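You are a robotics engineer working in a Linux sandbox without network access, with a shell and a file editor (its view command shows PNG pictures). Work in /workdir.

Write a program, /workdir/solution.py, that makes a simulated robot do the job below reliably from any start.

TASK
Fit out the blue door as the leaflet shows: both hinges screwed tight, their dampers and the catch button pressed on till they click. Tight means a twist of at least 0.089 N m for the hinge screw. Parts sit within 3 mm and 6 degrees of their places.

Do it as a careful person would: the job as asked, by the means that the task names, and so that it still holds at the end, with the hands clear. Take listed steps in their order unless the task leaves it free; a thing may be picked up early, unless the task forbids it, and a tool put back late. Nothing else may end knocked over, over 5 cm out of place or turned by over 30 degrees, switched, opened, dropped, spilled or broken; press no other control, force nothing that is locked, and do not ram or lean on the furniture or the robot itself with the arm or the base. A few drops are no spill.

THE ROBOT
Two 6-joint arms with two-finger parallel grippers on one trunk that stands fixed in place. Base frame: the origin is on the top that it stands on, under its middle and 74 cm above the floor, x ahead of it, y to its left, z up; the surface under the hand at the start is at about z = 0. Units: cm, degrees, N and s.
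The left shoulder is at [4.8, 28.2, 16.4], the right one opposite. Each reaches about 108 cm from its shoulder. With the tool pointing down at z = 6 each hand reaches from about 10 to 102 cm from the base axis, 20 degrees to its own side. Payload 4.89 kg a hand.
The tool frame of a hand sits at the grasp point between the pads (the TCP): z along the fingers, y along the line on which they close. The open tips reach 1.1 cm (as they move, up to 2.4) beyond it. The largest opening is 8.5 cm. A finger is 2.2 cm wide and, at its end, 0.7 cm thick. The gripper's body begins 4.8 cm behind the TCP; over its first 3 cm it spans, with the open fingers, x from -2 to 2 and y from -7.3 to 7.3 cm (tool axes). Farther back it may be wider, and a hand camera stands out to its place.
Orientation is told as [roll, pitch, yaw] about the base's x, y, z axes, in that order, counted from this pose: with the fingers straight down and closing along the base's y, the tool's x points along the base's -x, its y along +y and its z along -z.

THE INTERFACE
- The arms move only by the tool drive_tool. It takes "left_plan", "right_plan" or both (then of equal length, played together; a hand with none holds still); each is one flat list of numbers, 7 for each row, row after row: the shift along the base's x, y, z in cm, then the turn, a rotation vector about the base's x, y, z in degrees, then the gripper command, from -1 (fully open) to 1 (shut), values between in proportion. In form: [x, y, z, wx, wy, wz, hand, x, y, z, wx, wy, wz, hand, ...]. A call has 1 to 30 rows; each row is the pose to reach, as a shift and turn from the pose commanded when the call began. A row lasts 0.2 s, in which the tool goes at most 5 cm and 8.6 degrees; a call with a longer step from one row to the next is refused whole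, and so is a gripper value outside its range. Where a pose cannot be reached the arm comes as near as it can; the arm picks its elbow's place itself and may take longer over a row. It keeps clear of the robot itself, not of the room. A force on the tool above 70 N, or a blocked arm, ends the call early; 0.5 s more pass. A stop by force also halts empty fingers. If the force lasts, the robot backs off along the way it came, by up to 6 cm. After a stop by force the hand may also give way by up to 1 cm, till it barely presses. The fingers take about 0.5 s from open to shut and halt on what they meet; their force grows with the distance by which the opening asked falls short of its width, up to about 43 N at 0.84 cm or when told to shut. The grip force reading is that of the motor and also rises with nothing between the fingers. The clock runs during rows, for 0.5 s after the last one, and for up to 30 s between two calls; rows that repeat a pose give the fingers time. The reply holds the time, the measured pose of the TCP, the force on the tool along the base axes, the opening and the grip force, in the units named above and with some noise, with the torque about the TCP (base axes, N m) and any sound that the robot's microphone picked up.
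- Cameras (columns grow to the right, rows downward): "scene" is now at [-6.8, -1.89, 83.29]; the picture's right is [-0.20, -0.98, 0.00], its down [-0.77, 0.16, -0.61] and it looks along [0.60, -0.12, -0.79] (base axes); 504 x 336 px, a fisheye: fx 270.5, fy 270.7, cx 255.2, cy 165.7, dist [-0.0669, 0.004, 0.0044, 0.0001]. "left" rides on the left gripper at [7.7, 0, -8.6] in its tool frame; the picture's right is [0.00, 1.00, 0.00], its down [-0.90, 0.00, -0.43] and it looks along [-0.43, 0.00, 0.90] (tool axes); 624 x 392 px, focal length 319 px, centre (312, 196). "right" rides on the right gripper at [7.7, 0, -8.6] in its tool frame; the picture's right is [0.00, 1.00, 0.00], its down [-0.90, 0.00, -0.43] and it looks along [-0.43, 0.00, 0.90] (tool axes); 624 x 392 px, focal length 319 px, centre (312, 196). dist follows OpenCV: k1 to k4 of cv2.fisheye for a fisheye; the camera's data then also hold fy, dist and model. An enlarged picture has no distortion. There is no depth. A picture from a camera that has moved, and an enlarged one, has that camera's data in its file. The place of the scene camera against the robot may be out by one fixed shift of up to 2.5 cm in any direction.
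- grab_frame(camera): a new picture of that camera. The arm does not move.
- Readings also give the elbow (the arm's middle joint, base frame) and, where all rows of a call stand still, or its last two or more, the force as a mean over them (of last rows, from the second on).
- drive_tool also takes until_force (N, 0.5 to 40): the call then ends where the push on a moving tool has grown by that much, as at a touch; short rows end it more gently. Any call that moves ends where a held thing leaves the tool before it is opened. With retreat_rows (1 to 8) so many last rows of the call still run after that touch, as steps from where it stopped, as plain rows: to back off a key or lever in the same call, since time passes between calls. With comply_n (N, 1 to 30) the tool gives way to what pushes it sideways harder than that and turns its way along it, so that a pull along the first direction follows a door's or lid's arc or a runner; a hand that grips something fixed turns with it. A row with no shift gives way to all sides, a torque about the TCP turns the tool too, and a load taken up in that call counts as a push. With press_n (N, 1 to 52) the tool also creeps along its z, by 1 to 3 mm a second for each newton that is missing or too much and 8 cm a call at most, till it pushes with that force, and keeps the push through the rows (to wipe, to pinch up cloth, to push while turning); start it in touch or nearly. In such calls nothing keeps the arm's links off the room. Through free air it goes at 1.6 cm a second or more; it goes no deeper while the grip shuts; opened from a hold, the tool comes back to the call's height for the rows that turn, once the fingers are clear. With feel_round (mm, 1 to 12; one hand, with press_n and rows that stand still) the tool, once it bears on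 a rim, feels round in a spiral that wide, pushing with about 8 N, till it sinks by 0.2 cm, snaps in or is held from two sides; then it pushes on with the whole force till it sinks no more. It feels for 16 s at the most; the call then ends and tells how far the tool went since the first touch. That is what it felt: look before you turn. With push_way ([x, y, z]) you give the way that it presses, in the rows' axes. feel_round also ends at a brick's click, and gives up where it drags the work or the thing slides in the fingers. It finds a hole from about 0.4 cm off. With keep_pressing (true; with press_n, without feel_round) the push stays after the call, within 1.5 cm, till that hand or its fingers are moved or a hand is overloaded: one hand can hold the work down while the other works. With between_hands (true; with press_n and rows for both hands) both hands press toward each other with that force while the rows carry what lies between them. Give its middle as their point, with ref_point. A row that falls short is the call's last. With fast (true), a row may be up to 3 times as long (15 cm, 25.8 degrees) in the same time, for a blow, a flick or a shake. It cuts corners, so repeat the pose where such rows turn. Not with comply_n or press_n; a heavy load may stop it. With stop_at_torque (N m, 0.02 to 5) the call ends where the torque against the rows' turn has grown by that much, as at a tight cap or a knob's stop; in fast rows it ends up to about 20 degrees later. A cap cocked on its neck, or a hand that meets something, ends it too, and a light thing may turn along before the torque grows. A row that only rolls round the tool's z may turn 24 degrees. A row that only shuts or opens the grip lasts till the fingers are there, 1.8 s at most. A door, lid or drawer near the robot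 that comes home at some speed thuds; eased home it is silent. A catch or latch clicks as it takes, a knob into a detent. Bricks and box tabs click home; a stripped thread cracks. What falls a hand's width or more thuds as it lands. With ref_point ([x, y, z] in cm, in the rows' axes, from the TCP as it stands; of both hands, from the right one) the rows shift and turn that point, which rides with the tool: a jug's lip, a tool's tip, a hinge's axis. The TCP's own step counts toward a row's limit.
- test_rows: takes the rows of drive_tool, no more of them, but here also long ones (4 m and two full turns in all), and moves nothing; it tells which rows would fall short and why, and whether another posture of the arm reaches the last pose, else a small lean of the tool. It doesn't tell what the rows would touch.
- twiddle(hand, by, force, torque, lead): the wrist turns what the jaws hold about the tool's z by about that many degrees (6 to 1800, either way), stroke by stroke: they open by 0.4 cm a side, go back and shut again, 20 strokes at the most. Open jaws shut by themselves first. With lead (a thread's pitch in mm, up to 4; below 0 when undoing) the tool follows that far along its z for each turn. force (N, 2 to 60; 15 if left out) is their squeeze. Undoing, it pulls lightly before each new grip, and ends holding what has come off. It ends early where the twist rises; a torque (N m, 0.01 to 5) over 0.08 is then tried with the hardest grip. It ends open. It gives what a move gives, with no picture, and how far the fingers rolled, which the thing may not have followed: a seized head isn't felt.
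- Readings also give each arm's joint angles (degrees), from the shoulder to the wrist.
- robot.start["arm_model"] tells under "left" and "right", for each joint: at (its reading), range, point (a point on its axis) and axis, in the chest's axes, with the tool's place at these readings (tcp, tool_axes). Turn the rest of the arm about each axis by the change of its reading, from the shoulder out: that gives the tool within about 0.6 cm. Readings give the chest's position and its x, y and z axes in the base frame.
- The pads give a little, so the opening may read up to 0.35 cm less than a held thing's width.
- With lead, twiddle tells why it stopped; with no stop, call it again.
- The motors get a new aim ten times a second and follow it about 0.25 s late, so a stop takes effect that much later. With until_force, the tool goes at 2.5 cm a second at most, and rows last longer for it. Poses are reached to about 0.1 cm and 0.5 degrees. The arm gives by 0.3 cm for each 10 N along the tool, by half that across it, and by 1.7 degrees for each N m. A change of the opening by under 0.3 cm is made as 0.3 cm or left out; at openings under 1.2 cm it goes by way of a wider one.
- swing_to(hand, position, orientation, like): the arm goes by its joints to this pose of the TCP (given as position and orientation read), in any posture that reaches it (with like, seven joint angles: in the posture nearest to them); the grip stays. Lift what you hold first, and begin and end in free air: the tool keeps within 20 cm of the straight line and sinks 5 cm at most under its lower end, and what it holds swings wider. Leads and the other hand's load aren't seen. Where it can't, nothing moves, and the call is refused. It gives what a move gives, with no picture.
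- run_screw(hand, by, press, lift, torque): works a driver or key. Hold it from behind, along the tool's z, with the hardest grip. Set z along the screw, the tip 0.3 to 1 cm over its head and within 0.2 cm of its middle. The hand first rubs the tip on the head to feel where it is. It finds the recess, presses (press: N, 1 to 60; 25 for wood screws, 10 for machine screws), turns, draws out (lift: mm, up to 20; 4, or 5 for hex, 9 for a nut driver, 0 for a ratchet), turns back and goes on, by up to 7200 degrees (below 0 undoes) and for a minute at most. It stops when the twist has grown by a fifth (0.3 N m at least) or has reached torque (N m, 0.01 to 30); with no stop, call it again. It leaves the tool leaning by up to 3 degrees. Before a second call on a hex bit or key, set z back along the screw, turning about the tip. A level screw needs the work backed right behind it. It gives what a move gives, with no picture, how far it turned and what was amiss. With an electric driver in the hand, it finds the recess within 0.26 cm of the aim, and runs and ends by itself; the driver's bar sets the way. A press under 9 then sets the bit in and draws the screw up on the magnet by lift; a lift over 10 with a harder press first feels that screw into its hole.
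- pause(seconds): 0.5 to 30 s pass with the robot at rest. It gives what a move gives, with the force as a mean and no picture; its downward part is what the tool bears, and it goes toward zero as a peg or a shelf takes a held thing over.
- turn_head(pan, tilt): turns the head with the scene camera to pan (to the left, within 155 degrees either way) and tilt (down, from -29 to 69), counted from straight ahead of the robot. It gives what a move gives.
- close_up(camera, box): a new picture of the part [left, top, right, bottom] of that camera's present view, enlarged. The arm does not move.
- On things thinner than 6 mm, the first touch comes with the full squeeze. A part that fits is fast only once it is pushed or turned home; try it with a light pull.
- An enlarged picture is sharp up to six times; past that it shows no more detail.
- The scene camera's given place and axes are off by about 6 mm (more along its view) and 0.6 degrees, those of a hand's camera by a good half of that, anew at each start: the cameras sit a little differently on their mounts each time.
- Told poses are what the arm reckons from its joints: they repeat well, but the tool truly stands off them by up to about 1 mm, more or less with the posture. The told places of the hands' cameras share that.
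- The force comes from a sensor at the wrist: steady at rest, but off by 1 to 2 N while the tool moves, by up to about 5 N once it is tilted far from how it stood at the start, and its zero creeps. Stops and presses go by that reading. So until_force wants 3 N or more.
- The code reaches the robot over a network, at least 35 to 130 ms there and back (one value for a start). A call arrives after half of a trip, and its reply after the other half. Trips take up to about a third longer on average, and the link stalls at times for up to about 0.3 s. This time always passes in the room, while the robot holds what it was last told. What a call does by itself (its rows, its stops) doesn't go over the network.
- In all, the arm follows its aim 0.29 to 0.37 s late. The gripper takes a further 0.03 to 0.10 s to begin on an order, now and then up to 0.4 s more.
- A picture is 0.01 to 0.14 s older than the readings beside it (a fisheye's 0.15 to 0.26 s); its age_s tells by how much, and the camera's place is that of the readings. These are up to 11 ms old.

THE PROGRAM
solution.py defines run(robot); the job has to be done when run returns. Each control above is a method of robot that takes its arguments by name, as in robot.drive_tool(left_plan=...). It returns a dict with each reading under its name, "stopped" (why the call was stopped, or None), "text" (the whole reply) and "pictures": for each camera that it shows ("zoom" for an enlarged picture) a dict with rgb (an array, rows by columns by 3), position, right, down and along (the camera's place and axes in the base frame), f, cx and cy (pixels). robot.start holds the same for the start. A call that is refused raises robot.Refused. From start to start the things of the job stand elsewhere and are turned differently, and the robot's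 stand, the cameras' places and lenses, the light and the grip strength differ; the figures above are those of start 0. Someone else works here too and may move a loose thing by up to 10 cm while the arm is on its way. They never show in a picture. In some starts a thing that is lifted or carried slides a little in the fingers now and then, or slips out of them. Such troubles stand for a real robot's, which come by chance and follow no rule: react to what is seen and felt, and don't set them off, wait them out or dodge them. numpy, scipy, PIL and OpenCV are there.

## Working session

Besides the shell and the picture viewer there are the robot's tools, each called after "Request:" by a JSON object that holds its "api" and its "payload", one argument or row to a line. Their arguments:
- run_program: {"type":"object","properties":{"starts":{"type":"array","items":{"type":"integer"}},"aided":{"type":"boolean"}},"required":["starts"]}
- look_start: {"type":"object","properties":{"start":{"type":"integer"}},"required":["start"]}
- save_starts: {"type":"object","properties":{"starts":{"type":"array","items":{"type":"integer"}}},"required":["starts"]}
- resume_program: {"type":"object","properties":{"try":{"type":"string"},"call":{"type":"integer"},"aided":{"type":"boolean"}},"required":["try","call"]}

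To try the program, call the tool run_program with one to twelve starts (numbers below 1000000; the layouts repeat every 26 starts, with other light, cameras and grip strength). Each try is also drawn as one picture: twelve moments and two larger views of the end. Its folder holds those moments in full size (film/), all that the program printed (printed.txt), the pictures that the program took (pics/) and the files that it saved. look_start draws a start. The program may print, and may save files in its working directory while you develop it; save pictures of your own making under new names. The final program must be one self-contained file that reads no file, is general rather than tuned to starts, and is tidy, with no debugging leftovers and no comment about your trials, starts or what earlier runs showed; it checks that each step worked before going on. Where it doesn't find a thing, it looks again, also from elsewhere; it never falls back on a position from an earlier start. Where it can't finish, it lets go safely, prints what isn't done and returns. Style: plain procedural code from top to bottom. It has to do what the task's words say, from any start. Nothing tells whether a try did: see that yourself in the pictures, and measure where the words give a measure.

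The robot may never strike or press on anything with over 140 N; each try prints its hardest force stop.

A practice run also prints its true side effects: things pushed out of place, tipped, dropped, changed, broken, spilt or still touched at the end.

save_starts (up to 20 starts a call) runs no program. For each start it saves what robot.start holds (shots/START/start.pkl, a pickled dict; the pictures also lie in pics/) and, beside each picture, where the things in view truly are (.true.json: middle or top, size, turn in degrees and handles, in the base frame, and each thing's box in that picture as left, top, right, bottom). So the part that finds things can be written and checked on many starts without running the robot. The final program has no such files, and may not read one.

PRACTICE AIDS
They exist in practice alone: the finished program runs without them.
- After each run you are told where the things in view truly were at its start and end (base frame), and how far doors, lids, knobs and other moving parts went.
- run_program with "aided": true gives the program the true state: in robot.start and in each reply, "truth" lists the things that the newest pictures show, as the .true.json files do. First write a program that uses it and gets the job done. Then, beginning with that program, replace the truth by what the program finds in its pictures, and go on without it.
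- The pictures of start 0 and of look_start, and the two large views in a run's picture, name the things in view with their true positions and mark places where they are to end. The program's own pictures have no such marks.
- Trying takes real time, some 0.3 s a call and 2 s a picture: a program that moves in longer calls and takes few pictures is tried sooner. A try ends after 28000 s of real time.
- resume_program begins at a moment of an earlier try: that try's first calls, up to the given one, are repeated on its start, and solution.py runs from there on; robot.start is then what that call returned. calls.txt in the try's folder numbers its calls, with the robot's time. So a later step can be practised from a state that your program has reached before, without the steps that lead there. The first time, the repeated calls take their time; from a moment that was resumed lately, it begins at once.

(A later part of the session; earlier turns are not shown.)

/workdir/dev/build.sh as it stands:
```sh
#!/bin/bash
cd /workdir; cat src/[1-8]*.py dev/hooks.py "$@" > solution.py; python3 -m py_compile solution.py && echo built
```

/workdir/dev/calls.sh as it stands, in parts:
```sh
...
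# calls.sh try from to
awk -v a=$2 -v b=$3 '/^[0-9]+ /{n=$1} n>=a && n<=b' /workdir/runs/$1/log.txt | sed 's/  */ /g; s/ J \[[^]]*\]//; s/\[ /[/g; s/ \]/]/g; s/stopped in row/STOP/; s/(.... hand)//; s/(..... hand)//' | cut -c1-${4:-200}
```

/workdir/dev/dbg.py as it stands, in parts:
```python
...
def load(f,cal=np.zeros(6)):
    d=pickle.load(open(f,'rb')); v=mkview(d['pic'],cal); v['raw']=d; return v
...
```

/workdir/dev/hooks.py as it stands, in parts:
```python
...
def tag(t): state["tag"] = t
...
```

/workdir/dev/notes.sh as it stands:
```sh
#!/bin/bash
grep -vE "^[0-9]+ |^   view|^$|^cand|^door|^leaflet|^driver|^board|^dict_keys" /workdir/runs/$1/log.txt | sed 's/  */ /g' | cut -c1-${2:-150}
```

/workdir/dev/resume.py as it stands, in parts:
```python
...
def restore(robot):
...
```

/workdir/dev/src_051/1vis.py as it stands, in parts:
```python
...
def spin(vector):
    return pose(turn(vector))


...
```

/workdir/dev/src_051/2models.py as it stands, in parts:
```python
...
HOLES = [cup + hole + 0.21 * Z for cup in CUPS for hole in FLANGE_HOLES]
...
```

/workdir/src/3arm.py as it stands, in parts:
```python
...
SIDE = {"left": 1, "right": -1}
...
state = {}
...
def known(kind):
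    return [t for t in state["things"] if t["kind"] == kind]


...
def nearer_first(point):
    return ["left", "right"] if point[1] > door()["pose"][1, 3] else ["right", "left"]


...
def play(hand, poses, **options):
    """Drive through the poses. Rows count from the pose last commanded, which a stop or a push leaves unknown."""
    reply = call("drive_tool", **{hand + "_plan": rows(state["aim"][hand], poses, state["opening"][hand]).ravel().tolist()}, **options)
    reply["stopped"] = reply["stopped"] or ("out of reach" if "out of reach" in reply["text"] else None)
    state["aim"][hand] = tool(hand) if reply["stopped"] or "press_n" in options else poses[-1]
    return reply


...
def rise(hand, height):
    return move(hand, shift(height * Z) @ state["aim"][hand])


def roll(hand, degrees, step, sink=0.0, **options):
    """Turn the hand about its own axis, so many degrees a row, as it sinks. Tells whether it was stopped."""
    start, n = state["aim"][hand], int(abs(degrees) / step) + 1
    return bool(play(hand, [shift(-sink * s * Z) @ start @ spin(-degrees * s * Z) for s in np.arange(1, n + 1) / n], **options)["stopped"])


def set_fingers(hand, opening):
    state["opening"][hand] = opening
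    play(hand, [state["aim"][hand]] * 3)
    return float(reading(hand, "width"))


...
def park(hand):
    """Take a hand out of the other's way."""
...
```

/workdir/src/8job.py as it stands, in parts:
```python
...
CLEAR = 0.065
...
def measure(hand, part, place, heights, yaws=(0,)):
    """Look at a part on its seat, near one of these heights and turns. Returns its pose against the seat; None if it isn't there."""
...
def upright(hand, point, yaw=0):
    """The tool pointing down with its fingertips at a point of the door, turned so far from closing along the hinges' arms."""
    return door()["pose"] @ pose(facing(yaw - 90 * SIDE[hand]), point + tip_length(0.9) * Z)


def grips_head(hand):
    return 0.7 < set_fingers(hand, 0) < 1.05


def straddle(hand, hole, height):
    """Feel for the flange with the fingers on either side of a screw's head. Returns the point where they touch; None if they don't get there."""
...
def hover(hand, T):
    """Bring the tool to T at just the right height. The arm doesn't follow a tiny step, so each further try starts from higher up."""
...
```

Request:
{"api": "run_program", "payload": {
  "starts": [157,158,162,163,164,165,167,172,174,176,177,181]
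}}

```text
start 157: the program ran to its end; ended at 1721 s after 1070 calls; force stops 0; side effects: none; picture: runs/054_start157/film.png
truly, at the start (base frame, cm): top-box door middle [36.5, -6.8, 0.9], turned -90.0 degrees; concealed hinge middle [21.4, 30.2, 1.7], turned 41.0 degrees; concealed hinge middle [28.0, 17.0, 1.9], turned 78.0 degrees; hinge screw middle [43.7, -24.2, 1.2], turned 156.0 degrees; hinge screw middle [52.8, -19.7, 0.3], turned -6.0 degrees; soft-close damper middle [40.8, 24.3, 1.9], turned -73.0 degrees; soft-close damper middle [39.5, 16.9, 1.9], turned 111.0 degrees; hinge leaflet middle [62.7, 30.4, 13.3], turned -89.0 degrees; screw parts board middle [36.0, -34.5, 1.0], turned -90.0 degrees; stubby screwdriver middle [30.0, -36.0, 2.6], turned -90.0 degrees; hinge parts board middle [33.9, 25.4, 1.1], turned -93.0 degrees
truly, at the end (base frame, cm): top-box door middle [36.4, -6.8, 0.9], turned -90.0 degrees; concealed hinge middle [48.8, 1.7, 2.1], turned -90.0 degrees; concealed hinge middle [49.0, -15.2, 2.1], turned -89.0 degrees; hinge screw middle [45.7, -12.7, 1.6], turned -152.0 degrees; hinge screw middle [45.6, -0.9, 1.6], turned -67.0 degrees; hinge screw middle [45.7, -17.9, 1.6], turned -87.0 degrees; soft-close damper middle [50.4, -15.2, 3.7], turned -89.0 degrees; soft-close damper middle [50.1, 1.7, 3.7], turned -90.0 degrees; catch button middle [27.2, -6.9, 1.8], turned 96.0 degrees; stubby screwdriver middle [30.0, -36.0, 2.6], turned -90.0 degrees; screw parts board middle [36.0, -34.5, 1.0], turned -90.0 degrees; hinge leaflet middle [62.7, 30.4, 13.3], turned -89.0 degrees
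hinge done 318.7
hinge done 373.3
screw done 462.9
screw done 528.3
screw done 592.4
screw done 643.5
tightening done 849.0
tightening done 1048.0
tightening done 1252.5
tightening done 1467.7
damper done 1549.6
damper done 1622.4
button done 1716.6
The door is fitted out.

start 158: the program ran to its end; ended at 1890 s after 1125 calls; force stops 0; side effects: none; picture: runs/054_start158/film.png
truly, at the start (base frame, cm): top-box door middle [31.9, -4.2, 0.9], turned -92.0 degrees; concealed hinge middle [25.8, 30.7, 2.2], turned -102.0 degrees; concealed hinge middle [31.4, 20.1, 2.4], turned -89.0 degrees; hinge screw middle [60.6, -29.3, 0.3], turned -57.0 degrees; soft-close damper middle [51.0, 20.0, 1.2], turned 148.0 degrees; soft-close damper middle [39.9, 15.5, 1.9], turned 124.0 degrees; hinge leaflet middle [63.0, 36.0, 13.3], turned -90.0 degrees; hinge parts board middle [36.1, 25.0, 1.1], turned -89.0 degrees; screw parts board middle [32.3, -38.9, 1.0], turned -109.0 degrees
truly, at the end (base frame, cm): top-box door middle [32.0, -4.4, 0.9], turned -93.0 degrees; concealed hinge middle [44.1, -13.5, 2.1], turned -92.0 degrees; concealed hinge middle [44.9, 3.5, 2.1], turned -92.0 degrees; hinge screw middle [40.7, -15.9, 1.6], turned -23.0 degrees; hinge screw middle [40.9, -10.7, 1.6], turned 154.0 degrees; soft-close damper middle [45.5, -13.5, 3.7], turned -92.0 degrees; soft-close damper middle [46.2, 3.5, 3.7], turned -91.0 degrees; catch button middle [22.8, -4.0, 1.8], turned 78.0 degrees; stubby screwdriver middle [26.1, -38.4, 2.6], turned -109.0 degrees; screw parts board middle [32.3, -38.9, 1.0], turned -109.0 degrees; hinge leaflet middle [63.0, 36.0, 13.3], turned -90.0 degrees
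hinge done 273.7
hinge done 338.3
screw done 426.6
screw done 500.3
screw done 629.6
screw done 729.9
tightening done 945.5
tightening done 1150.2
tightening done 1342.4
tightening done 1547.2
damper done 1629.0
damper done 1793.6
button done 1884.8
The door is fitted out.

start 162: the program ran to its end; ended at 2009 s after 1173 calls; force stops 0; side effects: none; picture: runs/054_start162/film.png
truly, at the start (base frame, cm): top-box door middle [36.0, -5.0, 0.9], turned -90.0 degrees; concealed hinge middle [19.4, 29.6, 1.2], turned 120.0 degrees; concealed hinge middle [30.3, 15.9, 1.9], turned 101.0 degrees; hinge screw middle [42.2, -35.9, 1.2], turned 0.0 degrees; hinge screw middle [41.9, -44.6, 1.2], turned -47.0 degrees; soft-close damper middle [49.1, 28.2, 1.9], turned 85.0 degrees; soft-close damper middle [39.5, 17.2, 1.9], turned 76.0 degrees; catch button middle [43.6, -23.6, 1.0], turned -177.0 degrees; hinge leaflet middle [63.0, 36.0, 13.3], turned -90.0 degrees; screw parts board middle [36.6, -35.6, 1.0], turned -93.0 degrees; hinge parts board middle [36.0, 24.5, 1.1], turned -90.0 degrees; stubby screwdriver middle [30.5, -36.8, 2.6], turned -93.0 degrees
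truly, at the end (base frame, cm): top-box door middle [35.8, -5.4, 0.9], turned -91.0 degrees; concealed hinge middle [48.4, 2.9, 2.1], turned -91.0 degrees; concealed hinge middle [48.2, -14.2, 2.1], turned -92.0 degrees; hinge screw middle [44.9, -16.6, 1.6], turned 163.0 degrees; hinge screw middle [45.1, 0.4, 1.6], turned -92.0 degrees; hinge screw middle [45.0, -11.4, 1.6], turned -145.0 degrees; soft-close damper middle [49.5, -14.3, 3.7], turned -92.0 degrees; soft-close damper middle [49.7, 2.9, 3.7], turned -90.0 degrees; catch button middle [26.6, -5.3, 1.8], turned 112.0 degrees; stubby screwdriver middle [30.5, -36.8, 2.6], turned -93.0 degrees; screw parts board middle [36.6, -35.6, 1.0], turned -93.0 degrees; hinge leaflet middle [63.0, 36.0, 13.3], turned -90.0 degrees
hinge done 330.5
hinge done 390.4
screw done 482.1
screw done 625.0
screw done 694.4
screw done 807.0
tightening done 1031.1
tightening done 1265.8
tightening done 1466.2
tightening done 1698.2
damper done 1780.3
damper done 1862.3
button done 2003.8
The door is fitted out.

start 163: the program ran to its end; ended at 1889 s after 1145 calls; force stops 0; side effects: none; picture: runs/054_start163/film.png
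truly, at the start (base frame, cm): top-box door middle [31.0, 0.0, 0.9], turned -90.0 degrees; concealed hinge middle [26.5, 36.1, 2.1], turned 100.0 degrees; concealed hinge middle [25.2, 26.3, 2.4], turned -93.0 degrees; soft-close damper middle [42.7, 32.7, 1.9], turned 160.0 degrees; soft-close damper middle [29.1, 19.4, 1.4], turned -93.0 degrees; hinge leaflet middle [55.8, 41.5, 13.3], turned -90.0 degrees
truly, at the end (base frame, cm): top-box door middle [31.0, -0.3, 0.9], turned -90.0 degrees; concealed hinge middle [43.5, 8.1, 2.1], turned -90.0 degrees; concealed hinge middle [43.4, -8.8, 2.1], turned -90.0 degrees; hinge screw middle [40.2, -11.4, 1.6], turned -13.0 degrees; hinge screw middle [40.2, -6.2, 1.6], turned 128.0 degrees; soft-close damper middle [44.8, 8.1, 3.7], turned -90.0 degrees; soft-close damper middle [44.7, -8.9, 3.7], turned -90.0 degrees; catch button middle [21.8, -0.3, 1.8], turned 141.0 degrees; hinge leaflet middle [55.8, 41.5, 13.3], turned -90.0 degrees; stubby screwdriver middle [24.9, -31.3, 2.6], turned -91.0 degrees; hinge parts board middle [30.2, 30.8, 1.1], turned -93.0 degrees; screw parts board middle [30.9, -29.9, 1.0], turned -91.0 degrees
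hinge done 269.8
hinge done 320.4
screw done 406.3
screw done 474.0
screw done 619.5
screw done 729.5
tightening done 957.8
tightening done 1140.1
tightening done 1370.8
tightening done 1553.5
damper done 1629.4
damper done 1793.5
button done 1883.7
The door is fitted out.

start 164: the program ran to its end; ended at 1949 s after 1200 calls; force stops 0; side effects: none; picture: runs/054_start164/film.png
truly, at the start (base frame, cm): top-box door middle [36.0, 0.0, 0.9], turned -90.0 degrees; concealed hinge middle [19.4, 35.3, 1.2], turned 112.0 degrees; concealed hinge middle [30.5, 22.0, 1.9], turned 126.0 degrees; hinge screw middle [47.8, -33.9, 1.2], turned 7.0 degrees; soft-close damper middle [48.9, 18.2, 1.4], turned -77.0 degrees; soft-close damper middle [41.7, 19.6, 1.9], turned -65.0 degrees; screw parts board middle [36.0, -29.5, 1.0], turned -90.0 degrees; hinge leaflet middle [63.0, 43.7, 13.3], turned -90.0 degrees; stubby screwdriver middle [30.0, -31.0, 2.6], turned -90.0 degrees; hinge parts board middle [35.7, 29.7, 1.1], turned -93.0 degrees
truly, at the end (base frame, cm): top-box door middle [36.0, 0.1, 0.9], turned -90.0 degrees; concealed hinge middle [48.6, 8.6, 2.1], turned -90.0 degrees; concealed hinge middle [48.5, -8.4, 2.1], turned -90.0 degrees; hinge screw middle [45.2, -5.8, 1.6], turned 132.0 degrees; hinge screw middle [45.2, -11.0, 1.6], turned -17.0 degrees; soft-close damper middle [49.9, 8.6, 3.7], turned -89.0 degrees; soft-close damper middle [49.8, -8.4, 3.7], turned -90.0 degrees; catch button middle [26.8, 0.2, 1.8], turned 4.0 degrees; hinge leaflet middle [63.0, 43.7, 13.3], turned -90.0 degrees; stubby screwdriver middle [30.0, -31.0, 2.6], turned -90.0 degrees; hinge parts board middle [35.7, 29.7,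 1.1], turned -93.0 degrees; screw parts board middle [36.0, -29.5, 1.0], turned -90.0 degrees
hinge done 326.5
hinge done 380.1
screw done 535.4
screw done 739.1
screw done 805.9
screw done 909.8
tightening done 1107.6
tightening done 1298.8
tightening done 1511.2
tightening done 1698.2
damper done 1774.9
damper done 1845.7
button done 1944.1
The door is fitted out.

start 165: the program ran to its end; ended at 2397 s after 1525 calls; force stops 0; side effects: none; picture: runs/054_start165/film.png
truly, at the start (base frame, cm): top-box door middle [28.2, -0.4, 0.9], turned -93.0 degrees; concealed hinge middle [37.4, 39.2, 1.9], turned -105.0 degrees; concealed hinge middle [26.6, 23.4, 2.1], turned 81.0 degrees; hinge screw middle [57.5, -26.3, 0.3], turned 101.0 degrees; soft-close damper middle [41.6, 30.9, 1.9], turned -44.0 degrees; soft-close damper middle [35.2, 27.2, 1.9], turned -25.0 degrees; hinge leaflet middle [56.5, 42.0, 13.3], turned -90.0 degrees; hinge parts board middle [30.1, 29.3, 1.1], turned -93.0 degrees
truly, at the end (base frame, cm): top-box door middle [28.6, -0.7, 0.9], turned -93.0 degrees; concealed hinge middle [41.5, 7.2, 2.1], turned -93.0 degrees; concealed hinge middle [40.7, -9.8, 2.1], turned -93.0 degrees; hinge screw middle [37.2, -12.2, 1.6], turned 163.0 degrees; hinge screw middle [37.5, -7.0, 1.6], turned 128.0 degrees; hinge screw middle [38.1, 4.7, 1.6], turned -56.0 degrees; soft-close damper middle [42.0, -9.9, 3.7], turned -93.0 degrees; soft-close damper middle [42.8, 7.1, 3.7], turned -93.0 degrees; catch button middle [19.4, -0.2, 1.8], turned 78.0 degrees; hinge leaflet middle [56.5, 42.0, 13.3], turned -90.0 degrees; stubby screwdriver middle [25.0, -31.9, 2.6], turned -93.0 degrees; screw parts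 board middle [31.0, -30.7, 1.0], turned -93.0 degrees; hinge parts board middle [30.1, 29.3, 1.1], turned -93.0 degrees
hinge done 277.6
hinge done 332.3
screw done 408.0
screw done 526.1
screw done 697.5
screw done 1139.2
tightening done 1350.3
tightening done 1587.1
tightening done 1831.0
tightening done 2056.7
damper done 2222.3
damper done 2297.1
button done 2391.7
The door is fitted out.

start 167: the program ran to its end; ended at 1705 s after 1070 calls; force stops 0; side effects: none; picture: runs/054_start167/film.png
truly, at the start (base frame, cm): top-box door middle [33.2, -0.8, 0.9], turned -94.0 degrees; concealed hinge middle [28.1, 39.5, 1.9], turned 72.0 degrees; concealed hinge middle [26.1, 25.3, 2.2], turned 40.0 degrees; hinge screw middle [49.4, -24.6, 1.2], turned -44.0 degrees; hinge screw middle [47.5, -41.7, 0.4], turned 102.0 degrees; soft-close damper middle [51.2, 15.6, 1.0], turned -65.0 degrees; soft-close damper middle [38.2, 26.9, 1.9], turned -91.0 degrees; hinge leaflet middle [63.0, 43.1, 13.3], turned -92.0 degrees; screw parts board middle [36.0, -29.5, 1.0], turned -90.0 degrees; stubby screwdriver middle [30.0, -31.0, 2.6], turned -90.0 degrees
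truly, at the end (base frame, cm): top-box door middle [33.3, -1.0, 0.9], turned -95.0 degrees; concealed hinge middle [45.0, -10.6, 2.1], turned -96.0 degrees; concealed hinge middle [46.5, 6.4, 2.1], turned -94.0 degrees; hinge screw middle [42.0, -7.6, 1.6], turned 156.0 degrees; hinge screw middle [41.5, -12.8, 1.6], turned -42.0 degrees; soft-close damper middle [47.8, 6.3, 3.7], turned -94.0 degrees; soft-close damper middle [46.4, -10.7, 3.7], turned -96.0 degrees; catch button middle [24.2, -0.2, 1.8], turned 140.0 degrees; hinge leaflet middle [63.0, 43.1, 13.3], turned -92.0 degrees; stubby screwdriver middle [30.0, -31.0, 2.6], turned -90.0 degrees; hinge parts board middle [31.2, 31.8, 1.1], turned -91.0 degrees; screw parts board middle [36.0, -29.5, 1.0], turned -90.0 degrees
hinge done 248.1
hinge done 306.5
screw done 395.6
screw done 466.8
screw done 579.9
screw done 635.2
tightening done 851.9
tightening done 1035.2
tightening done 1251.7
tightening done 1462.0
damper done 1537.5
damper done 1608.9
button done 1700.1
The door is fitted out.

start 172: the program ran to its end; ended at 1853 s after 1223 calls; force stops 0; side effects: none; picture: runs/054_start172/film.png
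truly, at the start (base frame, cm): top-box door middle [30.8, -6.0, 0.9], turned -92.0 degrees; concealed hinge middle [29.7, 34.4, 1.2], turned 148.0 degrees; concealed hinge middle [24.5, 17.3, 1.9], turned -40.0 degrees; soft-close damper middle [42.5, 21.9, 1.9], turned -36.0 degrees; soft-close damper middle [37.2, 13.6, 1.9], turned -133.0 degrees; hinge leaflet middle [56.4, 34.3, 13.3], turned -92.0 degrees; hinge parts board middle [30.1, 24.1, 1.1], turned -91.0 degrees
truly, at the end (base frame, cm): top-box door middle [30.6, -6.1, 0.9], turned -93.0 degrees; concealed hinge middle [43.5, 1.7, 2.1], turned -93.0 degrees; concealed hinge middle [42.6, -15.2, 2.1], turned -93.0 degrees; hinge screw middle [39.5, -12.5, 1.6], turned 129.0 degrees; hinge screw middle [39.2, -17.6, 1.6], turned -19.0 degrees; soft-close damper middle [43.9, -15.3, 3.7], turned -94.0 degrees; soft-close damper middle [44.8, 1.7, 3.7], turned -93.0 degrees; catch button middle [21.4, -5.6, 1.8], turned 121.0 degrees; hinge leaflet middle [56.4, 34.3, 13.3], turned -92.0 degrees; stubby screwdriver middle [24.9, -36.0, 2.6], turned -90.0 degrees; screw parts board middle [30.9, -34.5, 1.0], turned -90.0 degrees
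hinge done 261.1
hinge done 310.5
screw done 397.6
screw done 512.7
screw done 605.6
screw done 780.9
tightening done 999.5
tightening done 1211.4
tightening done 1412.1
tightening done 1601.8
damper done 1677.0
damper done 1750.5
button done 1848.1
The door is fitted out.

start 174: the program ran to its end; ended at 1925 s after 1212 calls; force stops 0; side effects: none; picture: runs/054_start174/film.png
truly, at the start (base frame, cm): top-box door middle [27.9, -4.5, 0.9], turned -94.0 degrees; concealed hinge middle [21.1, 35.1, 1.8], turned 102.0 degrees; concealed hinge middle [21.3, 18.5, 2.1], turned 1.0 degrees; hinge screw middle [47.5, -25.0, 0.3], turned -105.0 degrees; hinge screw middle [35.7, -44.9, 1.2], turned -134.0 degrees; soft-close damper middle [43.8, 22.5, 1.9], turned -25.0 degrees; soft-close damper middle [35.0, 17.3, 1.9], turned 114.0 degrees; screw parts board middle [31.0, -34.5, 1.0], turned -90.0 degrees; hinge leaflet middle [57.4, 30.8, 13.3], turned -89.0 degrees; stubby screwdriver middle [25.0, -36.0, 2.6], turned -90.0 degrees; hinge parts board middle [31.0, 24.5, 1.1], turned -90.0 degrees
truly, at the end (base frame, cm): top-box door middle [27.8, -4.6, 0.9], turned -95.0 degrees; concealed hinge middle [39.5, -14.1, 2.1], turned -93.0 degrees; concealed hinge middle [41.0, 2.8, 2.1], turned -95.0 degrees; hinge screw middle [36.5, -11.3, 1.6], turned 92.0 degrees; hinge screw middle [36.0, -16.5, 1.6], turned 66.0 degrees; hinge screw middle [37.9, 5.7, 1.6], turned 176.0 degrees; hinge screw middle [37.5, 0.5, 1.6], turned -17.0 degrees; soft-close damper middle [40.8, -14.1, 3.7], turned -94.0 degrees; soft-close damper middle [42.3, 2.7, 3.7], turned -94.0 degrees; catch button middle [18.6, -3.8, 1.8], turned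 50.0 degrees; stubby screwdriver middle [25.0, -36.0, 2.6], turned -90.0 degrees; screw parts board middle [31.0, -34.5, 1.0], turned -90.0 degrees; hinge leaflet middle [57.4, 30.8, 13.3], turned -89.0 degrees
hinge done 269.8
hinge done 448.9
screw done 532.5
screw done 593.5
screw done 775.4
screw done 886.8
tightening done 1086.3
tightening done 1284.3
tightening done 1479.7
tightening done 1667.2
damper done 1752.0
damper done 1826.7
button done 1920.0
The door is fitted out.

start 176: the program ran to its end; ended at 1780 s after 1117 calls; force stops 0; side effects: none; picture: runs/054_start176/film.png
truly, at the start (base frame, cm): top-box door middle [34.3, -4.4, 0.9], turned -90.0 degrees; concealed hinge middle [23.5, 29.3, 1.6], turned -83.0 degrees; concealed hinge middle [31.7, 16.9, 2.2], turned 72.0 degrees; hinge screw middle [45.3, -22.1, 0.9], turned 77.0 degrees; hinge screw middle [40.4, -23.0, 0.3], turned 33.0 degrees; hinge screw middle [39.9, -35.3, 1.2], turned 98.0 degrees; hinge screw middle [43.7, -46.7, 0.3], turned 143.0 degrees; soft-close damper middle [41.9, 25.2, 1.9], turned 21.0 degrees; soft-close damper middle [43.1, 19.7, 1.9], turned -90.0 degrees; hinge leaflet middle [62.4, 37.7, 13.3], turned -88.0 degrees; screw parts board middle [36.0, -34.5, 1.0], turned -90.0 degrees; stubby screwdriver middle [30.0, -36.0, 2.6], turned -90.0 degrees; hinge parts board middle [36.0, 24.5, 1.1], turned -90.0 degrees
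truly, at the end (base frame, cm): top-box door middle [34.1, -4.4, 0.9], turned -90.0 degrees; concealed hinge middle [46.6, -13.0, 2.1], turned -90.0 degrees; concealed hinge middle [46.6, 4.0, 2.1], turned -89.0 degrees; hinge screw middle [43.2, -10.3, 1.6], turned -22.0 degrees; hinge screw middle [43.2, -15.5, 1.6], turned -20.0 degrees; soft-close damper middle [47.9, -13.0, 3.7], turned -91.0 degrees; soft-close damper middle [47.9, 4.0, 3.7], turned -89.0 degrees; catch button middle [24.9, -4.4, 1.8], turned -83.0 degrees; stubby screwdriver middle [29.9, -36.2, 2.6], turned -90.0 degrees; screw parts board middle [35.9, -34.8, 1.0], turned -91.0 degrees; hinge leaflet middle [62.4, 37.7, 13.3], turned -88.0 degrees
hinge done 239.5
hinge done 290.1
screw done 374.7
screw done 501.9
screw done 631.2
screw done 728.5
tightening done 926.5
tightening done 1119.7
tightening done 1316.5
tightening done 1527.3
damper done 1601.9
damper done 1674.5
button done 1775.7
The door is fitted out.

start 177: the program ran to its end; ended at 1725 s after 1101 calls; force stops 0; side effects: none; picture: runs/054_start177/film.png
truly, at the start (base frame, cm): top-box door middle [36.0, 0.0, 0.9], turned -90.0 degrees; concealed hinge middle [24.7, 42.0, 1.7], turned 61.0 degrees; concealed hinge middle [30.8, 26.1, 2.2], turned 80.0 degrees; hinge screw middle [52.7, -29.3, 0.3], turned -95.0 degrees; soft-close damper middle [54.1, 13.4, 1.0], turned 21.0 degrees; soft-close damper middle [32.1, 18.7, 1.4], turned -76.0 degrees; hinge leaflet middle [60.5, 42.5, 13.3], turned -93.0 degrees; screw parts board middle [36.4, -30.3, 1.0], turned -87.0 degrees; hinge parts board middle [32.8, 30.3, 1.1], turned -93.0 degrees; stubby screwdriver middle [30.5,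 -32.1, 2.6], turned -87.0 degrees
truly, at the end (base frame, cm): top-box door middle [35.9, -0.2, 0.9], turned -90.0 degrees; concealed hinge middle [48.4, 8.3, 2.1], turned -90.0 degrees; concealed hinge middle [48.5, -8.8, 2.1], turned -91.0 degrees; hinge screw middle [45.1, -11.3, 1.6], turned -48.0 degrees; hinge screw middle [45.1, -6.1, 1.6], turned 163.0 degrees; soft-close damper middle [49.7, 8.3, 3.7], turned -91.0 degrees; soft-close damper middle [49.8, -8.8, 3.7], turned -91.0 degrees; catch button middle [26.7, -0.2, 1.8], turned -175.0 degrees; hinge leaflet middle [60.5, 42.5, 13.3], turned -93.0 degrees; stubby screwdriver middle [30.5, -32.1, 2.6], turned -87.0 degrees; screw parts board middle [36.4, -30.3, 1.0], turned -87.0 degrees; hinge parts board middle [32.8, 30.3, 1.1], turned -93.0 degrees
hinge done 290.7
hinge done 341.1
screw done 422.6
screw done 488.6
screw done 605.8
screw done 708.9
tightening done 898.4
tightening done 1096.0
tightening done 1291.1
tightening done 1485.8
damper done 1568.9
damper done 1638.1
button done 1720.0
The door is fitted out.

start 181: the program ran to its end; ended at 1762 s after 1106 calls; force stops 1, the hardest at 70 N; side effects: none; picture: runs/054_start181/film.png
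truly, at the start (base frame, cm): top-box door middle [28.0, -0.8, 0.9], turned -89.0 degrees; concealed hinge middle [23.9, 43.2, 1.2], turned -64.0 degrees; concealed hinge middle [32.5, 26.1, 1.9], turned 80.0 degrees; soft-close damper middle [43.6, 29.2, 1.9], turned 37.0 degrees; soft-close damper middle [39.9, 18.3, 1.9], turned -15.0 degrees; hinge leaflet middle [58.3, 38.3, 13.3], turned -89.0 degrees; hinge parts board middle [30.5, 29.8, 1.1], turned -92.0 degrees; screw parts board middle [31.0, -29.5, 1.0], turned -90.0 degrees
truly, at the end (base frame, cm): top-box door middle [28.0, -0.8, 0.9], turned -90.0 degrees; concealed hinge middle [40.5, 7.8, 2.1], turned -89.0 degrees; concealed hinge middle [40.5, -9.3, 2.1], turned -90.0 degrees; hinge screw middle [37.3, -11.9, 1.6], turned 153.0 degrees; hinge screw middle [37.2, -6.7, 1.6], turned 152.0 degrees; soft-close damper middle [41.8, -9.3, 3.7], turned -90.0 degrees; soft-close damper middle [41.8, 7.8, 3.7], turned -89.0 degrees; catch button middle [18.8, -0.9, 1.8], turned 79.0 degrees; hinge leaflet middle [58.3, 38.3, 13.3], turned -89.0 degrees; stubby screwdriver middle [25.0, -31.1, 2.6], turned -90.0 degrees; screw parts board middle [31.0, -29.7, 1.0], turned -90.0 degrees; hinge parts board middle [30.5, 29.8, 1.1], turned -92.0 degrees
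hinge done 301.2
hinge done 355.5
screw done 450.4
screw done 516.1
screw done 633.2
screw done 737.5
tightening done 947.7
tightening done 1150.6
tightening done 1339.5
tightening done 1517.3
damper done 1594.8
damper done 1667.5
button done 1757.0
The door is fitted out.
```

```bash
cd /workdir && cat > dev/twist.py <<'EOF'
import sys,re,numpy as np
for r in sys.argv[1:]:
    groups=[]
    for l in open('/workdir/runs/%s/log.txt'%r):
        m=re.match(r'(\d+) (\w+) (\w) t \S+ n (\d+) (.*?)p \[(.*?)\] o \[(.*?)\] F \[(.*?)\] Tq \[(.*?)\] w (\S+) g (\S+) J.*?\|(.*)',l)
        if l.startswith('flange'): groups.append([])
        if m and m[2]=='tighten': groups[-1].append(dict(n=int(m[4]),opt=m[5],tq=float(m[9].split(',')[2]),w=float(m[10]),g=float(m[11]),stop='stopped in' in m[12]))
    out=[];gs=[]
    for g in groups:
        if not g: continue
        zero=np.mean([q['tq'] for q in g if q['g']<10])
        st=[q for i,q in enumerate(g) if q['g']>10 and g[i-1]['g']>10]
        gs+=[q['g'] for q in st]
        out.append(' '.join(('T' if 'torque' in q['opt'] else '')+'%d'%round(100*(q['tq']-zero)) for q in st[-5:]))
    print(r[4:],'grip %.0f'%np.median(gs),' | '.join(out))
EOF
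R=$(cd runs; ls -d 054_*); python3 dev/twist.py $R; python3 dev/twist.py 051_start145 051_start153 051_start140; python3 dev/tz.py $R; for r in $R; do echo $r $(grep -c "SLIPPED" runs/$r/log.txt) slips, $(grep "^SETBACK" runs/$r/log.txt | sort | uniq -c | tr '\n' ' ') square $(grep -c " square " runs/$r/log.txt) noreach $(grep -c NOREACH runs/$r/log.txt); done
```

```text
start157 grip 41 10 9 T-9 6 8 | 4 5 T-7 5 5 | 9 5 T-7 7 7 | 15 12 T-8 13 14
start158 grip 40 12 8 T-10 9 7 | 6 13 T-5 7 8 | -1 7 T-6 5 5 | 2 2 T-5 6 4
start162 grip 47 1 8 T-9 9 1 | 0 3 T-9 14 14 | 0 0 T-8 13 10 | 4 5 T-6 5 4
start163 grip 47 10 6 T-8 8 9 | 10 9 T-4 9 8 | 11 11 T-7 11 12 | 0 5 T-4 3 5
start164 grip 37 13 16 T-10 14 2 | 6 7 T-6 8 6 | 11 9 T-9 9 12 | 2 6 T-5 6 5
start165 grip 51 10 9 T-9 9 9 | 12 12 T-6 11 13 | 6 9 T-3 8 8 | 3 2 T-2 4 2
start167 grip 44 11 10 T-3 11 11 | 0 11 T-3 7 10 | 1 5 T-4 7 6 | 2 9 T-7 8 6
start172 grip 49 7 7 T-4 4 2 | 1 6 T-4 5 5 | 1 10 T-7 10 12 | 3 1 T-1 4 5
start174 grip 43 16 15 T-5 15 16 | 0 2 T-6 5 3 | -1 11 T-6 10 9 | 0 0 T1 2 1
start176 grip 38 8 6 T-5 7 6 | 6 8 T-6 5 8 | 1 6 T-4 7 8 | 4 3 T-5 4 6
start177 grip 41 0 12 T-6 16 15 | 0 13 T-8 9 13 | 6 4 T-7 2 5 | 10 10 T-4 2 10
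start181 grip 45 4 5 T-6 9 8 | 13 16 T-5 13 15 | -2 0 T-6 7 9 | 1 8 T-7 8 7
start145 grip 37 6 1 T-3 3 5 | 10 11 T-5 7 10 | 2 7 T-4 7 8 | 0 5 T-6 8 2
start153 grip 45 0 5 T-6 6 2 |  | 11 7 T-3 10 10 | 3 6 T-4 6 5 | 0 | 0 | 4 5 T-4 6 7
start140 grip 48 1 5 T1 10 9 | 1 5 T-1 5 6 | -1 0 T-3 0 -1 | 1 4 T0 5 6
start157 l.......(9)../47 l.......(1)../47 r.......(2)../42 r.......(6)../54
start158 l.......(1)../52 l.......(12)../49 r......(2)../39 r.......(0)../46
start162 l......(7)../53 l........(7)../62 r.....(59)../39 r......(70)..(1).../62
start163 l..........(13)../58 l...(2)../32 r.........(0)../57 r.....(0)../34
start164 l......(6)../44 l.......(1)../45 r.......(1)../50 r.......(0)../44
start165 l......(3)../48 l........(1)../70 r......(70)..(3)../67 r..........(0)../61
start167 l........(3)../53 l......(3)../43 r..........(1)../55 r........(9)../52
start172 l.........(0)../56 l.......(0)../53 r....(0)../42 r.....(1)../40
start174 l......(8)../43 l......(0)../45 r.....(2)../38 r....(44)../39
start176 l.......(0)../47 l.......(1)../48 r.....(0)../41 r........(1)../54
start177 l......(8)../42 l.......(7)../49 r.....(1)../40 r.......(2)../43
start181 l...H....(9)../52 l.........(8)../55 r.....(38)../38 r.....(2)../36
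0.04 {'ok': 98} ride>.035: 2 end [-0.05 -0.01  0.05]
0.05 {'hard': 1, 'ok': 97} ride>.035: 1 end [-0.05 -0.02  0.06]
0.06 {'ok': 80} ride>.035: 2 end [-0.06 -0.02  0.03]
0.07 {'ok': 65} ride>.035: 0 end [-0.06 -0.02  0.02]
0.08 {'ok': 50} ride>.035: 2 end [-0.06 -0.03  0.04]
0.09 {'ok': 81} ride>.035: 4 end [-0.11 -0.03  0.03]
054_start157 0 slips, square 0 noreach 0
054_start158 0 slips, square 0 noreach 0
054_start162 0 slips, square 0 noreach 0
054_start163 0 slips, 1 SETBACK fast square 7 noreach 0
054_start164 1 slips, 1 SETBACK take square 0 noreach 0
054_start165 3 slips, 2 SETBACK entry 3 SETBACK take square 0 noreach 3
054_start167 0 slips, square 0 noreach 0
054_start172 1 slips, 2 SETBACK take square 7 noreach 42
054_start174 1 slips, square 0 noreach 0
054_start176 0 slips, square 0 noreach 0
054_start177 0 slips, square 0 noreach 0
054_start181 0 slips, 1 SETBACK set_in square 0 noreach 0
```

```bash
cd /workdir && grep -n "CHECKPOINT" runs/054_start174/log.txt | tail -9 | cut -d' ' -f2,3 | tr '\n' ' '; awk '/^flange/{n++} n==8' runs/054_start174/log.txt | awk '/CHECKPOINT/{exit} {print}' | grep -v "^level" | sed -E 's/  +/ /g; s/ J \[[^]]*\]//; s/ t [0-9.]+//; s/tighten //; s/stopped in row/STOP/' | cut -c1-160; grep "measured screw" runs/054_start174/log.txt | tail -2
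```

```text
934 home 983 home 1037 damper 1068 fast 1096 damper 1124 fast 1152 button 1182 fast 1212 end flange -0.068
999 r n 7 p [ 36.02 -16.39 4.48] o [-0.2, 0.2, 120.2] F [-0.7, 1.3, -0.2] Tq [-0.18, -0.08, -0.01] w 1.44 g 0.0 | 
1000 r n 3 p [ 36.02 -16.4 4.49] o [-0.2, 0.2, 120.2] F [-0.8, 1.0, -0.7] Tq [-0.12, -0.11, 0.01] w 0.84 g 42.6 | 
1001 r n 6 p [ 35.97 -16.38 4.45] o [-0.3, 0.2, 50.3] F [-0.8, 2.4, -0.2] Tq [-0.27, -0.02, 0.01] w 0.84 g 42.7 | 
1002 r n 3 p [ 35.97 -16.38 4.45] o [-0.3, 0.2, 50.3] F [0.1, 1.8, 0.0] Tq [-0.26, 0.03, 0.0] w 1.37 g 0.1 | 
1003 r n 11 p [ 35.96 -16.38 4.42] o [-0.1, 0.1, 120.2] F [-1.4, 0.9, 0.3] Tq [-0.11, -0.17, 0.01] w 1.37 g 0.1 | 
1004 r n 6 p [ 35.96 -16.38 4.43] o [-0.1, 0.1, 120.2] F [-0.8, 1.6, -0.5] Tq [-0.22, -0.12, 0.0] w 1.37 g 0.1 | 
1005 r n 3 p [ 35.97 -16.38 4.44] o [-0.1, 0.2, 120.2] F [-0.1, 1.8, 0.2] Tq [-0.24, -0.18, 0.01] w 0.87 g 42.5 | 
1006 r n 6 p [ 35.96 -16.38 4.4 ] o [-0.2, 0.1, 50.2] F [-1.3, 1.8, -0.2] Tq [-0.22, -0.12, 0.03] w 0.87 g 42.8 | 
1007 r n 3 p [ 35.96 -16.38 4.4 ] o [-0.2, 0.1, 50.2] F [-1.0, 1.8, -0.2] Tq [-0.25, -0.13, 0.02] w 1.44 g 0.0 | 
1008 r n 11 p [ 35.96 -16.37 4.45] o [0.0, 0.1, 120.0] F [-1.2, 1.5, -0.5] Tq [-0.22, -0.17, 0.0] w 1.44 g 0.0 | 
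1009 r n 3 p [ 35.96 -16.37 4.45] o [-0.1, 0.1, 120.0] F [-0.6, 2.1, -0.6] Tq [-0.28, -0.14, 0.0] w 0.87 g 42.8 | 
1010 r n 6 p [ 35.97 -16.37 4.42] o [-0.2, -0.1, 50.0] F [0.3, 4.9, -0.1] Tq [-0.14, -0.1, 0.0] w 0.87 g 42.6 | 
1011 r n 3 p [ 35.95 -16.41 4.45] o [-0.2, -0.2, 50.4] F [-1.1, 1.4, 0.3] Tq [-0.2, -0.14, -0.01] w 1.44 g 0.0 | 
1012 r n 11 p [ 36.01 -16.4 4.45] o [-0.1, -0.2, 120.2] F [-1.2, 1.3, -0.3] Tq [-0.18, -0.17, 0.0] w 1.44 g 0.1 | 
1013 r n 3 p [ 35.97 -16.43 4.45] o [0.0, -0.2, 120.2] F [-2.7, -0.8, 0.2] Tq [-0.15, -0.02, 0.0] w 0.87 g 43.1 | 
1014 r n 6 p [ 35.93 -16.41 4.4 ] o [-0.1, 0.1, 49.8] F [-4.8, 3.0, 0.7] Tq [-0.24, -0.08, 0.0] w 0.87 g 43.0 | 
1015 r n 3 p [ 36.03 -16.45 4.54] o [-0.1, 0.2, 50.2] F [-1.0, 1.7, -0.3] Tq [-0.24, -0.15, 0.0] w 1.44 g 0.1 | 
1016 r n 11 p [ 36.01 -16.45 4.5 ] o [-0.2, -0.2, 120.1] F [-0.7, 1.3, -0.5] Tq [-0.18, -0.09, -0.01] w 1.44 g 0.1 | 
1017 r n 6 p [ 36.01 -16.44 4.5 ] o [-0.2, -0.2, 120.0] F [-1.4, 1.6, 0.1] Tq [-0.22, -0.19, 0.01] w 1.44 g 0.1 | 
1018 r n 6 p [ 36.02 -16.44 4.49] o [-0.2, -0.2, 120.0] F [-1.6, 1.6, -0.1] Tq [-0.2, -0.2, 0.0] w 1.44 g 0.0 | 
1019 r n 6 p [ 36.02 -16.43 4.49] o [-0.2, -0.2, 120.0] F [-0.9, 1.5, 0.0] Tq [-0.21, -0.12, 0.02] w 1.44 g 0.0 | 
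1020 r n 6 p [ 36.03 -16.45 4.45] o [-0.2, -0.2, 120.0] F [-0.4, 1.9, -0.1] Tq [-0.28, -0.05, 0.0] w 1.44 g 0.0 | 
1021 r n 3 p [ 35.98 -16.48 4.45] o [-0.1, -0.2, 120.1] F [-2.9, -0.2, 0.3] Tq [-0.19, -0.08, 0.01] w 0.87 g 42.9 | 
1022 r n 9 {'stop_at_torque': 0.092} p [ 35.94 -16.47 4.41] o [-0.1, 0.0, 75.8] F [-0.4, 1.3, 0.1] Tq [-0.15, 0.0, 0.01] w 0.84 g 43.2 | STOP 8 (right hand): th
1023 r n 3 p [ 35.94 -16.47 4.41] o [-0.1, 0.0, 75.9] F [-0.6, 1.3, -0.1] Tq [-0.18, -0.08, 0.01] w 1.37 g 0.1 | 
1024 r n 8 p [ 35.97 -16.41 4.5 ] o [0.0, 0.0, 120.3] F [-0.1, 1.2, 0.0] Tq [-0.15, -0.03, -0.02] w 1.37 g 0.0 | 
1025 r n 6 p [ 35.98 -16.41 4.49] o [0.0, 0.0, 120.3] F [-0.9, 1.2, -0.2] Tq [-0.17, -0.14, 0.01] w 1.37 g 0.0 | 
1026 r n 6 p [ 35.98 -16.41 4.49] o [0.0, 0.0, 120.3] F [-1.1, 1.5, -0.4] Tq [-0.19, -0.14, -0.01] w 1.37 g 0.1 | 
1027 r n 6 p [ 35.99 -16.4 4.49] o [0.0, 0.0, 120.3] F [-1.0, 1.5, -0.6] Tq [-0.22, -0.15, 0.01] w 1.37 g 0.1 | 
1028 r n 6 p [ 36. -16.4 4.48] o [0.0, 0.0, 120.3] F [-1.4, 1.1, 0.5] Tq [-0.15, -0.2, 0.0] w 1.37 g 0.1 | 
1029 r n 3 p [ 35.99 -16.41 4.48] o [0.1, 0.0, 120.3] F [-1.7, 0.8, 0.1] Tq [-0.19, -0.15, 0.0] w 0.87 g 42.6 | 
1030 r n 6 p [ 35.98 -16.4 4.46] o [-0.1, 0.0, 50.5] F [-1.3, 0.9, -0.6] Tq [-0.1, -0.22, 0.02] w 0.87 g 42.5 | 
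1031 r n 3 p [ 35.98 -16.4 4.46] o [-0.1, 0.0, 50.5] F [-1.2, 0.7, -0.6] Tq [-0.09, -0.17, -0.01] w 1.44 g 0.2 | 
1032 r n 11 p [ 35.95 -16.38 4.43] o [0.1, 0.0, 120.0] F [-0.8, 1.2, -0.2] Tq [-0.16, -0.1, -0.02] w 1.44 g 0.2 | 
1033 r n 3 p [ 35.95 -16.38 4.43] o [0.1, 0.0, 120.1] F [-0.2, 1.1, -0.9] Tq [-0.16, -0.11, 0.03] w 0.87 g 43.3 | 
1034 r n 6 p [ 35.95 -16.38 4.43] o [-0.1, 0.0, 50.2] F [-0.5, 1.4, -0.4] Tq [-0.19, -0.09, 0.01] w 0.87 g 42.9 | 
1035 r n 3 p [ 35.95 -16.38 4.42] o [-0.1, 0.0, 50.1] F [-0.8, 1.9, 0.1] Tq [-0.25, -0.11, 0.0] w 1.44 g 0.1 | 
1036 r n 3 p [ 35.95 -16.38 4.42] o [-0.1, 0.0, 50.1] F [-0.8, 1.8, 0.5] Tq [-0.24, -0.11, 0.0] w 1.44 g 0.0 | 
1037 r n 4 p [ 35.99 -16.39 7.4 ] o [-0.1, 0.0, 50.1] F [-1.5, 1.7, -0.4] Tq [-0.24, -0.21, -0.02] w 1.44 g 0.1 | 
measured screw [0.029 0.002 1.018] [ 0.501 -0.365  0.169] share 0.43
measured screw [0.013 0.003 0.066] [ 0.484  0.836 -0.024] share 0.48
```

```bash
cd /workdir && cat > dev/x_undo.py <<'EOF'
def run(robot):
    restore(robot)
    for hole in HOLES:
        screw = min(known("screw"), key=lambda s: np.linalg.norm((s["seat"][:3, 3] - hole)[:2]))
        hand = nearer_first(screw["pose"][:3, 3])[0]
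        off = measure(hand, screw, hole, [0])
        flange = straddle(hand, hole, 0)
        tag("tighten")
        out = []
        for limit in (0.089, 0.089, 0.10, 0.11, 0.12):
            hover(hand, upright(hand, flange + 0.075 * Z, -10))
            grips_head(hand)
            start = state["aim"][hand]
            r = play(hand, [start @ spin(-a * Z) for a in np.arange(1, 21) * 0.7], stop_at_torque=limit)
            m = re.search(r"row (\d+)", r["stopped"] or "")
            m = m or re.search(r"stopped in row (\d+)", r["text"])
            out.append((limit, m[1] if m else None))
            set_fingers(hand, 1.4)
            if not m: break
        print(hole, None if off is None else round(off[2, 3], 3), out)
        rise(hand, 3)
    for hand in SIDE: park(hand)
EOF
python3 dev/resume.py runs/054_start174/ck1037_damper.pkl dev/x_undo.py; ls runs/054_start164/ | grep "ck.*damper"
```

```text
built
ck1028_damper.pkl
ck1085_damper.pkl
v194_check_damper.pkl
v195_check_damper.pkl
v196_check_damper.pkl
v197_check_damper.pkl
v198_check_damper.pkl
v199_check_damper.pkl
v200_check_damper.pkl
v201_check_damper.pkl
v209_check_damper.pkl
v210_check_damper.pkl
v211_check_damper.pkl
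v212_check_damper.pkl
v213_check_damper.pkl
v214_check_damper.pkl
v215_check_damper.pkl
v216_check_damper.pkl
```

Request:
{"api": "resume_program", "payload": {
  "try": "054_start174",
  "call": 1037
}}

```text
start 174: the program ran to its end; ended at 2091 s after 379 calls; force stops 0; side effects: none; picture: runs/055_start174/film.png
truly, at the start (base frame, cm): top-box door middle [27.9, -4.5, 0.9], turned -94.0 degrees; concealed hinge middle [21.1, 35.1, 1.8], turned 102.0 degrees; concealed hinge middle [21.3, 18.5, 2.1], turned 1.0 degrees; hinge screw middle [47.5, -25.0, 0.3], turned -105.0 degrees; hinge screw middle [35.7, -44.9, 1.2], turned -134.0 degrees; soft-close damper middle [43.8, 22.5, 1.9], turned -25.0 degrees; soft-close damper middle [35.0, 17.3, 1.9], turned 114.0 degrees; screw parts board middle [31.0, -34.5, 1.0], turned -90.0 degrees; hinge leaflet middle [57.4, 30.8, 13.3], turned -89.0 degrees; stubby screwdriver middle [25.0, -36.0, 2.6], turned -90.0 degrees; hinge parts board middle [31.0, 24.5, 1.1], turned -90.0 degrees
truly, at the end (base frame, cm): top-box door middle [27.6, -4.5, 0.9], turned -95.0 degrees; concealed hinge middle [39.4, -14.0, 2.1], turned -93.0 degrees; concealed hinge middle [40.8, 2.9, 2.1], turned -94.0 degrees; hinge screw middle [36.3, -11.2, 1.6], turned 106.0 degrees; hinge screw middle [35.8, -16.4, 1.6], turned 81.0 degrees; hinge screw middle [37.8, 5.8, 1.6], turned -170.0 degrees; hinge screw middle [37.3, 0.6, 1.6], turned -5.0 degrees; soft-close damper middle [43.8, 22.5, 1.9], turned -25.0 degrees; soft-close damper middle [35.0, 17.3, 1.9], turned 114.0 degrees; catch button middle [32.4, -33.0, 1.9], turned 145.0 degrees; stubby screwdriver middle [25.0, -36.0, 2.6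], turned -90.0 degrees; screw parts board middle [31.0, -34.5, 1.0], turned -90.0 degrees; hinge leaflet middle [57.4, 30.8, 13.3], turned -89.0 degrees
[ 9.2  11.1   0.21] None [(0.089, '3'), (0.089, '3'), (0.1, '3'), (0.11, None)]
[9.2  5.9  0.21] None [(0.089, None)]
[ 9.2  -5.9   0.21] None [(0.089, '3'), (0.089, None)]
[  9.2  -11.1    0.21] None [(0.089, '7'), (0.089, None)]
```

```bash
cd /workdir; dev/notes.sh 055_start174 120 | grep -v "^level" | head -14; f=$(ls shots/0/pics/*.true.json | head -1); python3 -c "
import json,sys,glob
for f in glob.glob('/workdir/shots/0/pics/*scene*.true.json'):
    d=json.load(open(f)); d=d if isinstance(d,list) else d.get('things',d)
    for t in d:
        if 'screw' in json.dumps(t): print(json.dumps(t)[:400])
"; cat dev/tq.py | head -30
```

```text
flange -0.103
flange -0.103
flange -0.078
flange -0.088
{"name": "hinge screw", "centre": [43.1, -17.2, 0.4], "size": [0.9, 0.9, 1.7], "yaw": 114.0, "tilt": 78, "foot_top_z": [-0.3, 1.0]}
{"name": "hinge screw", "centre": [53.5, -16.6, 0.4], "size": [0.9, 0.9, 1.7], "yaw": 103.0, "tilt": 78, "foot_top_z": [-0.3, 1.0]}
{"name": "hinge screw", "centre": [48.1, -40.2, 1.2], "size": [0.9, 0.9, 1.7], "yaw": -12.0, "tilt": 79, "foot_top_z": [0.5, 2.0]}
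{"name": "screw parts board", "centre": [36.4, -33.7, 1.0], "size": [22.0, 27.0, 2.0], "yaw": -79.0, "tilt": 0, "foot_top_z": [0.0, 2.0], "box": [274, 159, 362, 241]}
{"name": "stubby screwdriver", "centre": [30.8, -36.3, 2.6], "size": [9.5, 3.6, 3.3], "yaw": -79.0, "tilt": 0, "foot_top_z": [0.9, 4.2], "handles": [[30.3, -33.8, 2.5]], "box": [318, 200, 342, 214]}
import sys,re,glob,numpy as np
for r in sys.argv[1:]:
    rows=[]
    for l in open('/workdir/runs/%s/log.txt'%r):
        m=re.match(r'(\d+) tighten (\w) t \S+ n (\d+) (.*?)p \[(.*?)\] o \[(.*?)\] F \[(.*?)\] Tq \[(.*?)\] w (\S+) g (\S+) J.*?\|(.*)',l)
        if m: rows.append(dict(c=int(m[1]),h=m[2],n=int(m[3]),opt=m[4],yaw=float(m[6].split(',')[2]),tq=float(m[8].split(',')[2]),w=float(m[9]),g=float(m[10]),stop='stopped in' in m[11],fz=float(m[7].split(',')[2])))
    out=[];prev=None
    for i,q in enumerate(rows):
        if prev and q['c']-prev['c']>5: print(r,prev['h'],' '.join(out)); out=[]
        if 'torque' in q['opt']: out.append('%d%s'%(abs((q['yaw']-prev['yaw']+180)%360-180),'S' if q['stop'] else ''))
        elif q['n']==11 and q['g']>10: out.append('FINAL g%.0f tq %.2f fz %.1f (before %.2f after %.2f)'%(q['g'],q['tq'],q['fz'],prev['tq'],rows[i+1]['tq']))
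        elif q['g']>10 and q['w']<.5: out.append('slip')
        prev=q
    if out: print(r,prev['h'],' '.join(out))
```

```bash
cd /workdir && cat > dev/x_ramp.py <<'EOF'
def plain(hand, flange):
    hover(hand, upright(hand, flange + CLEAR * Z, 35)); grips_head(hand); roll(hand, -70, 12); set_fingers(hand, 1.4)
def run(robot):
    restore(robot)
    for hole in HOLES[1:3]:
        screw = min(known("screw"), key=lambda s: np.linalg.norm((s["seat"][:3, 3] - hole)[:2]))
        hand = nearer_first(screw["pose"][:3, 3])[0]
        off = measure(hand, screw, hole, [0, 1.0])
        flange = straddle(hand, hole, 0)
        tag("tighten")
        for way in (1, -1):
            for limit in (0.03, 0.06, 0.075, 0.089, 0.10, 0.115):
                out = []
                for rep in range(3):
                    plain(hand, flange); plain(hand, flange)
                    hover(hand, upright(hand, flange + 0.075 * Z, 10 * way))
                    grips_head(hand)
                    start = state["aim"][hand]
                    r = play(hand, [start @ spin(way * a * Z) for a in np.arange(1, 31) * 0.4], stop_at_torque=limit)
                    m = re.search(r"stopped in row (\d+)", r["text"])
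                    out.append(int(m[1]) if m else None)
                    if rep == 0 and limit == 0.03 and way == 1: print([l for l in r["text"].split("\n") if "stopped" in l])
                    set_fingers(hand, 1.4)
                print(hand, "forward" if way > 0 else "back", limit, out)
        rise(hand, 3)
    for hand in SIDE: park(hand)
EOF
python3 dev/resume.py runs/054_start164/ck1028_damper.pkl dev/x_ramp.py
```

```text
built
```

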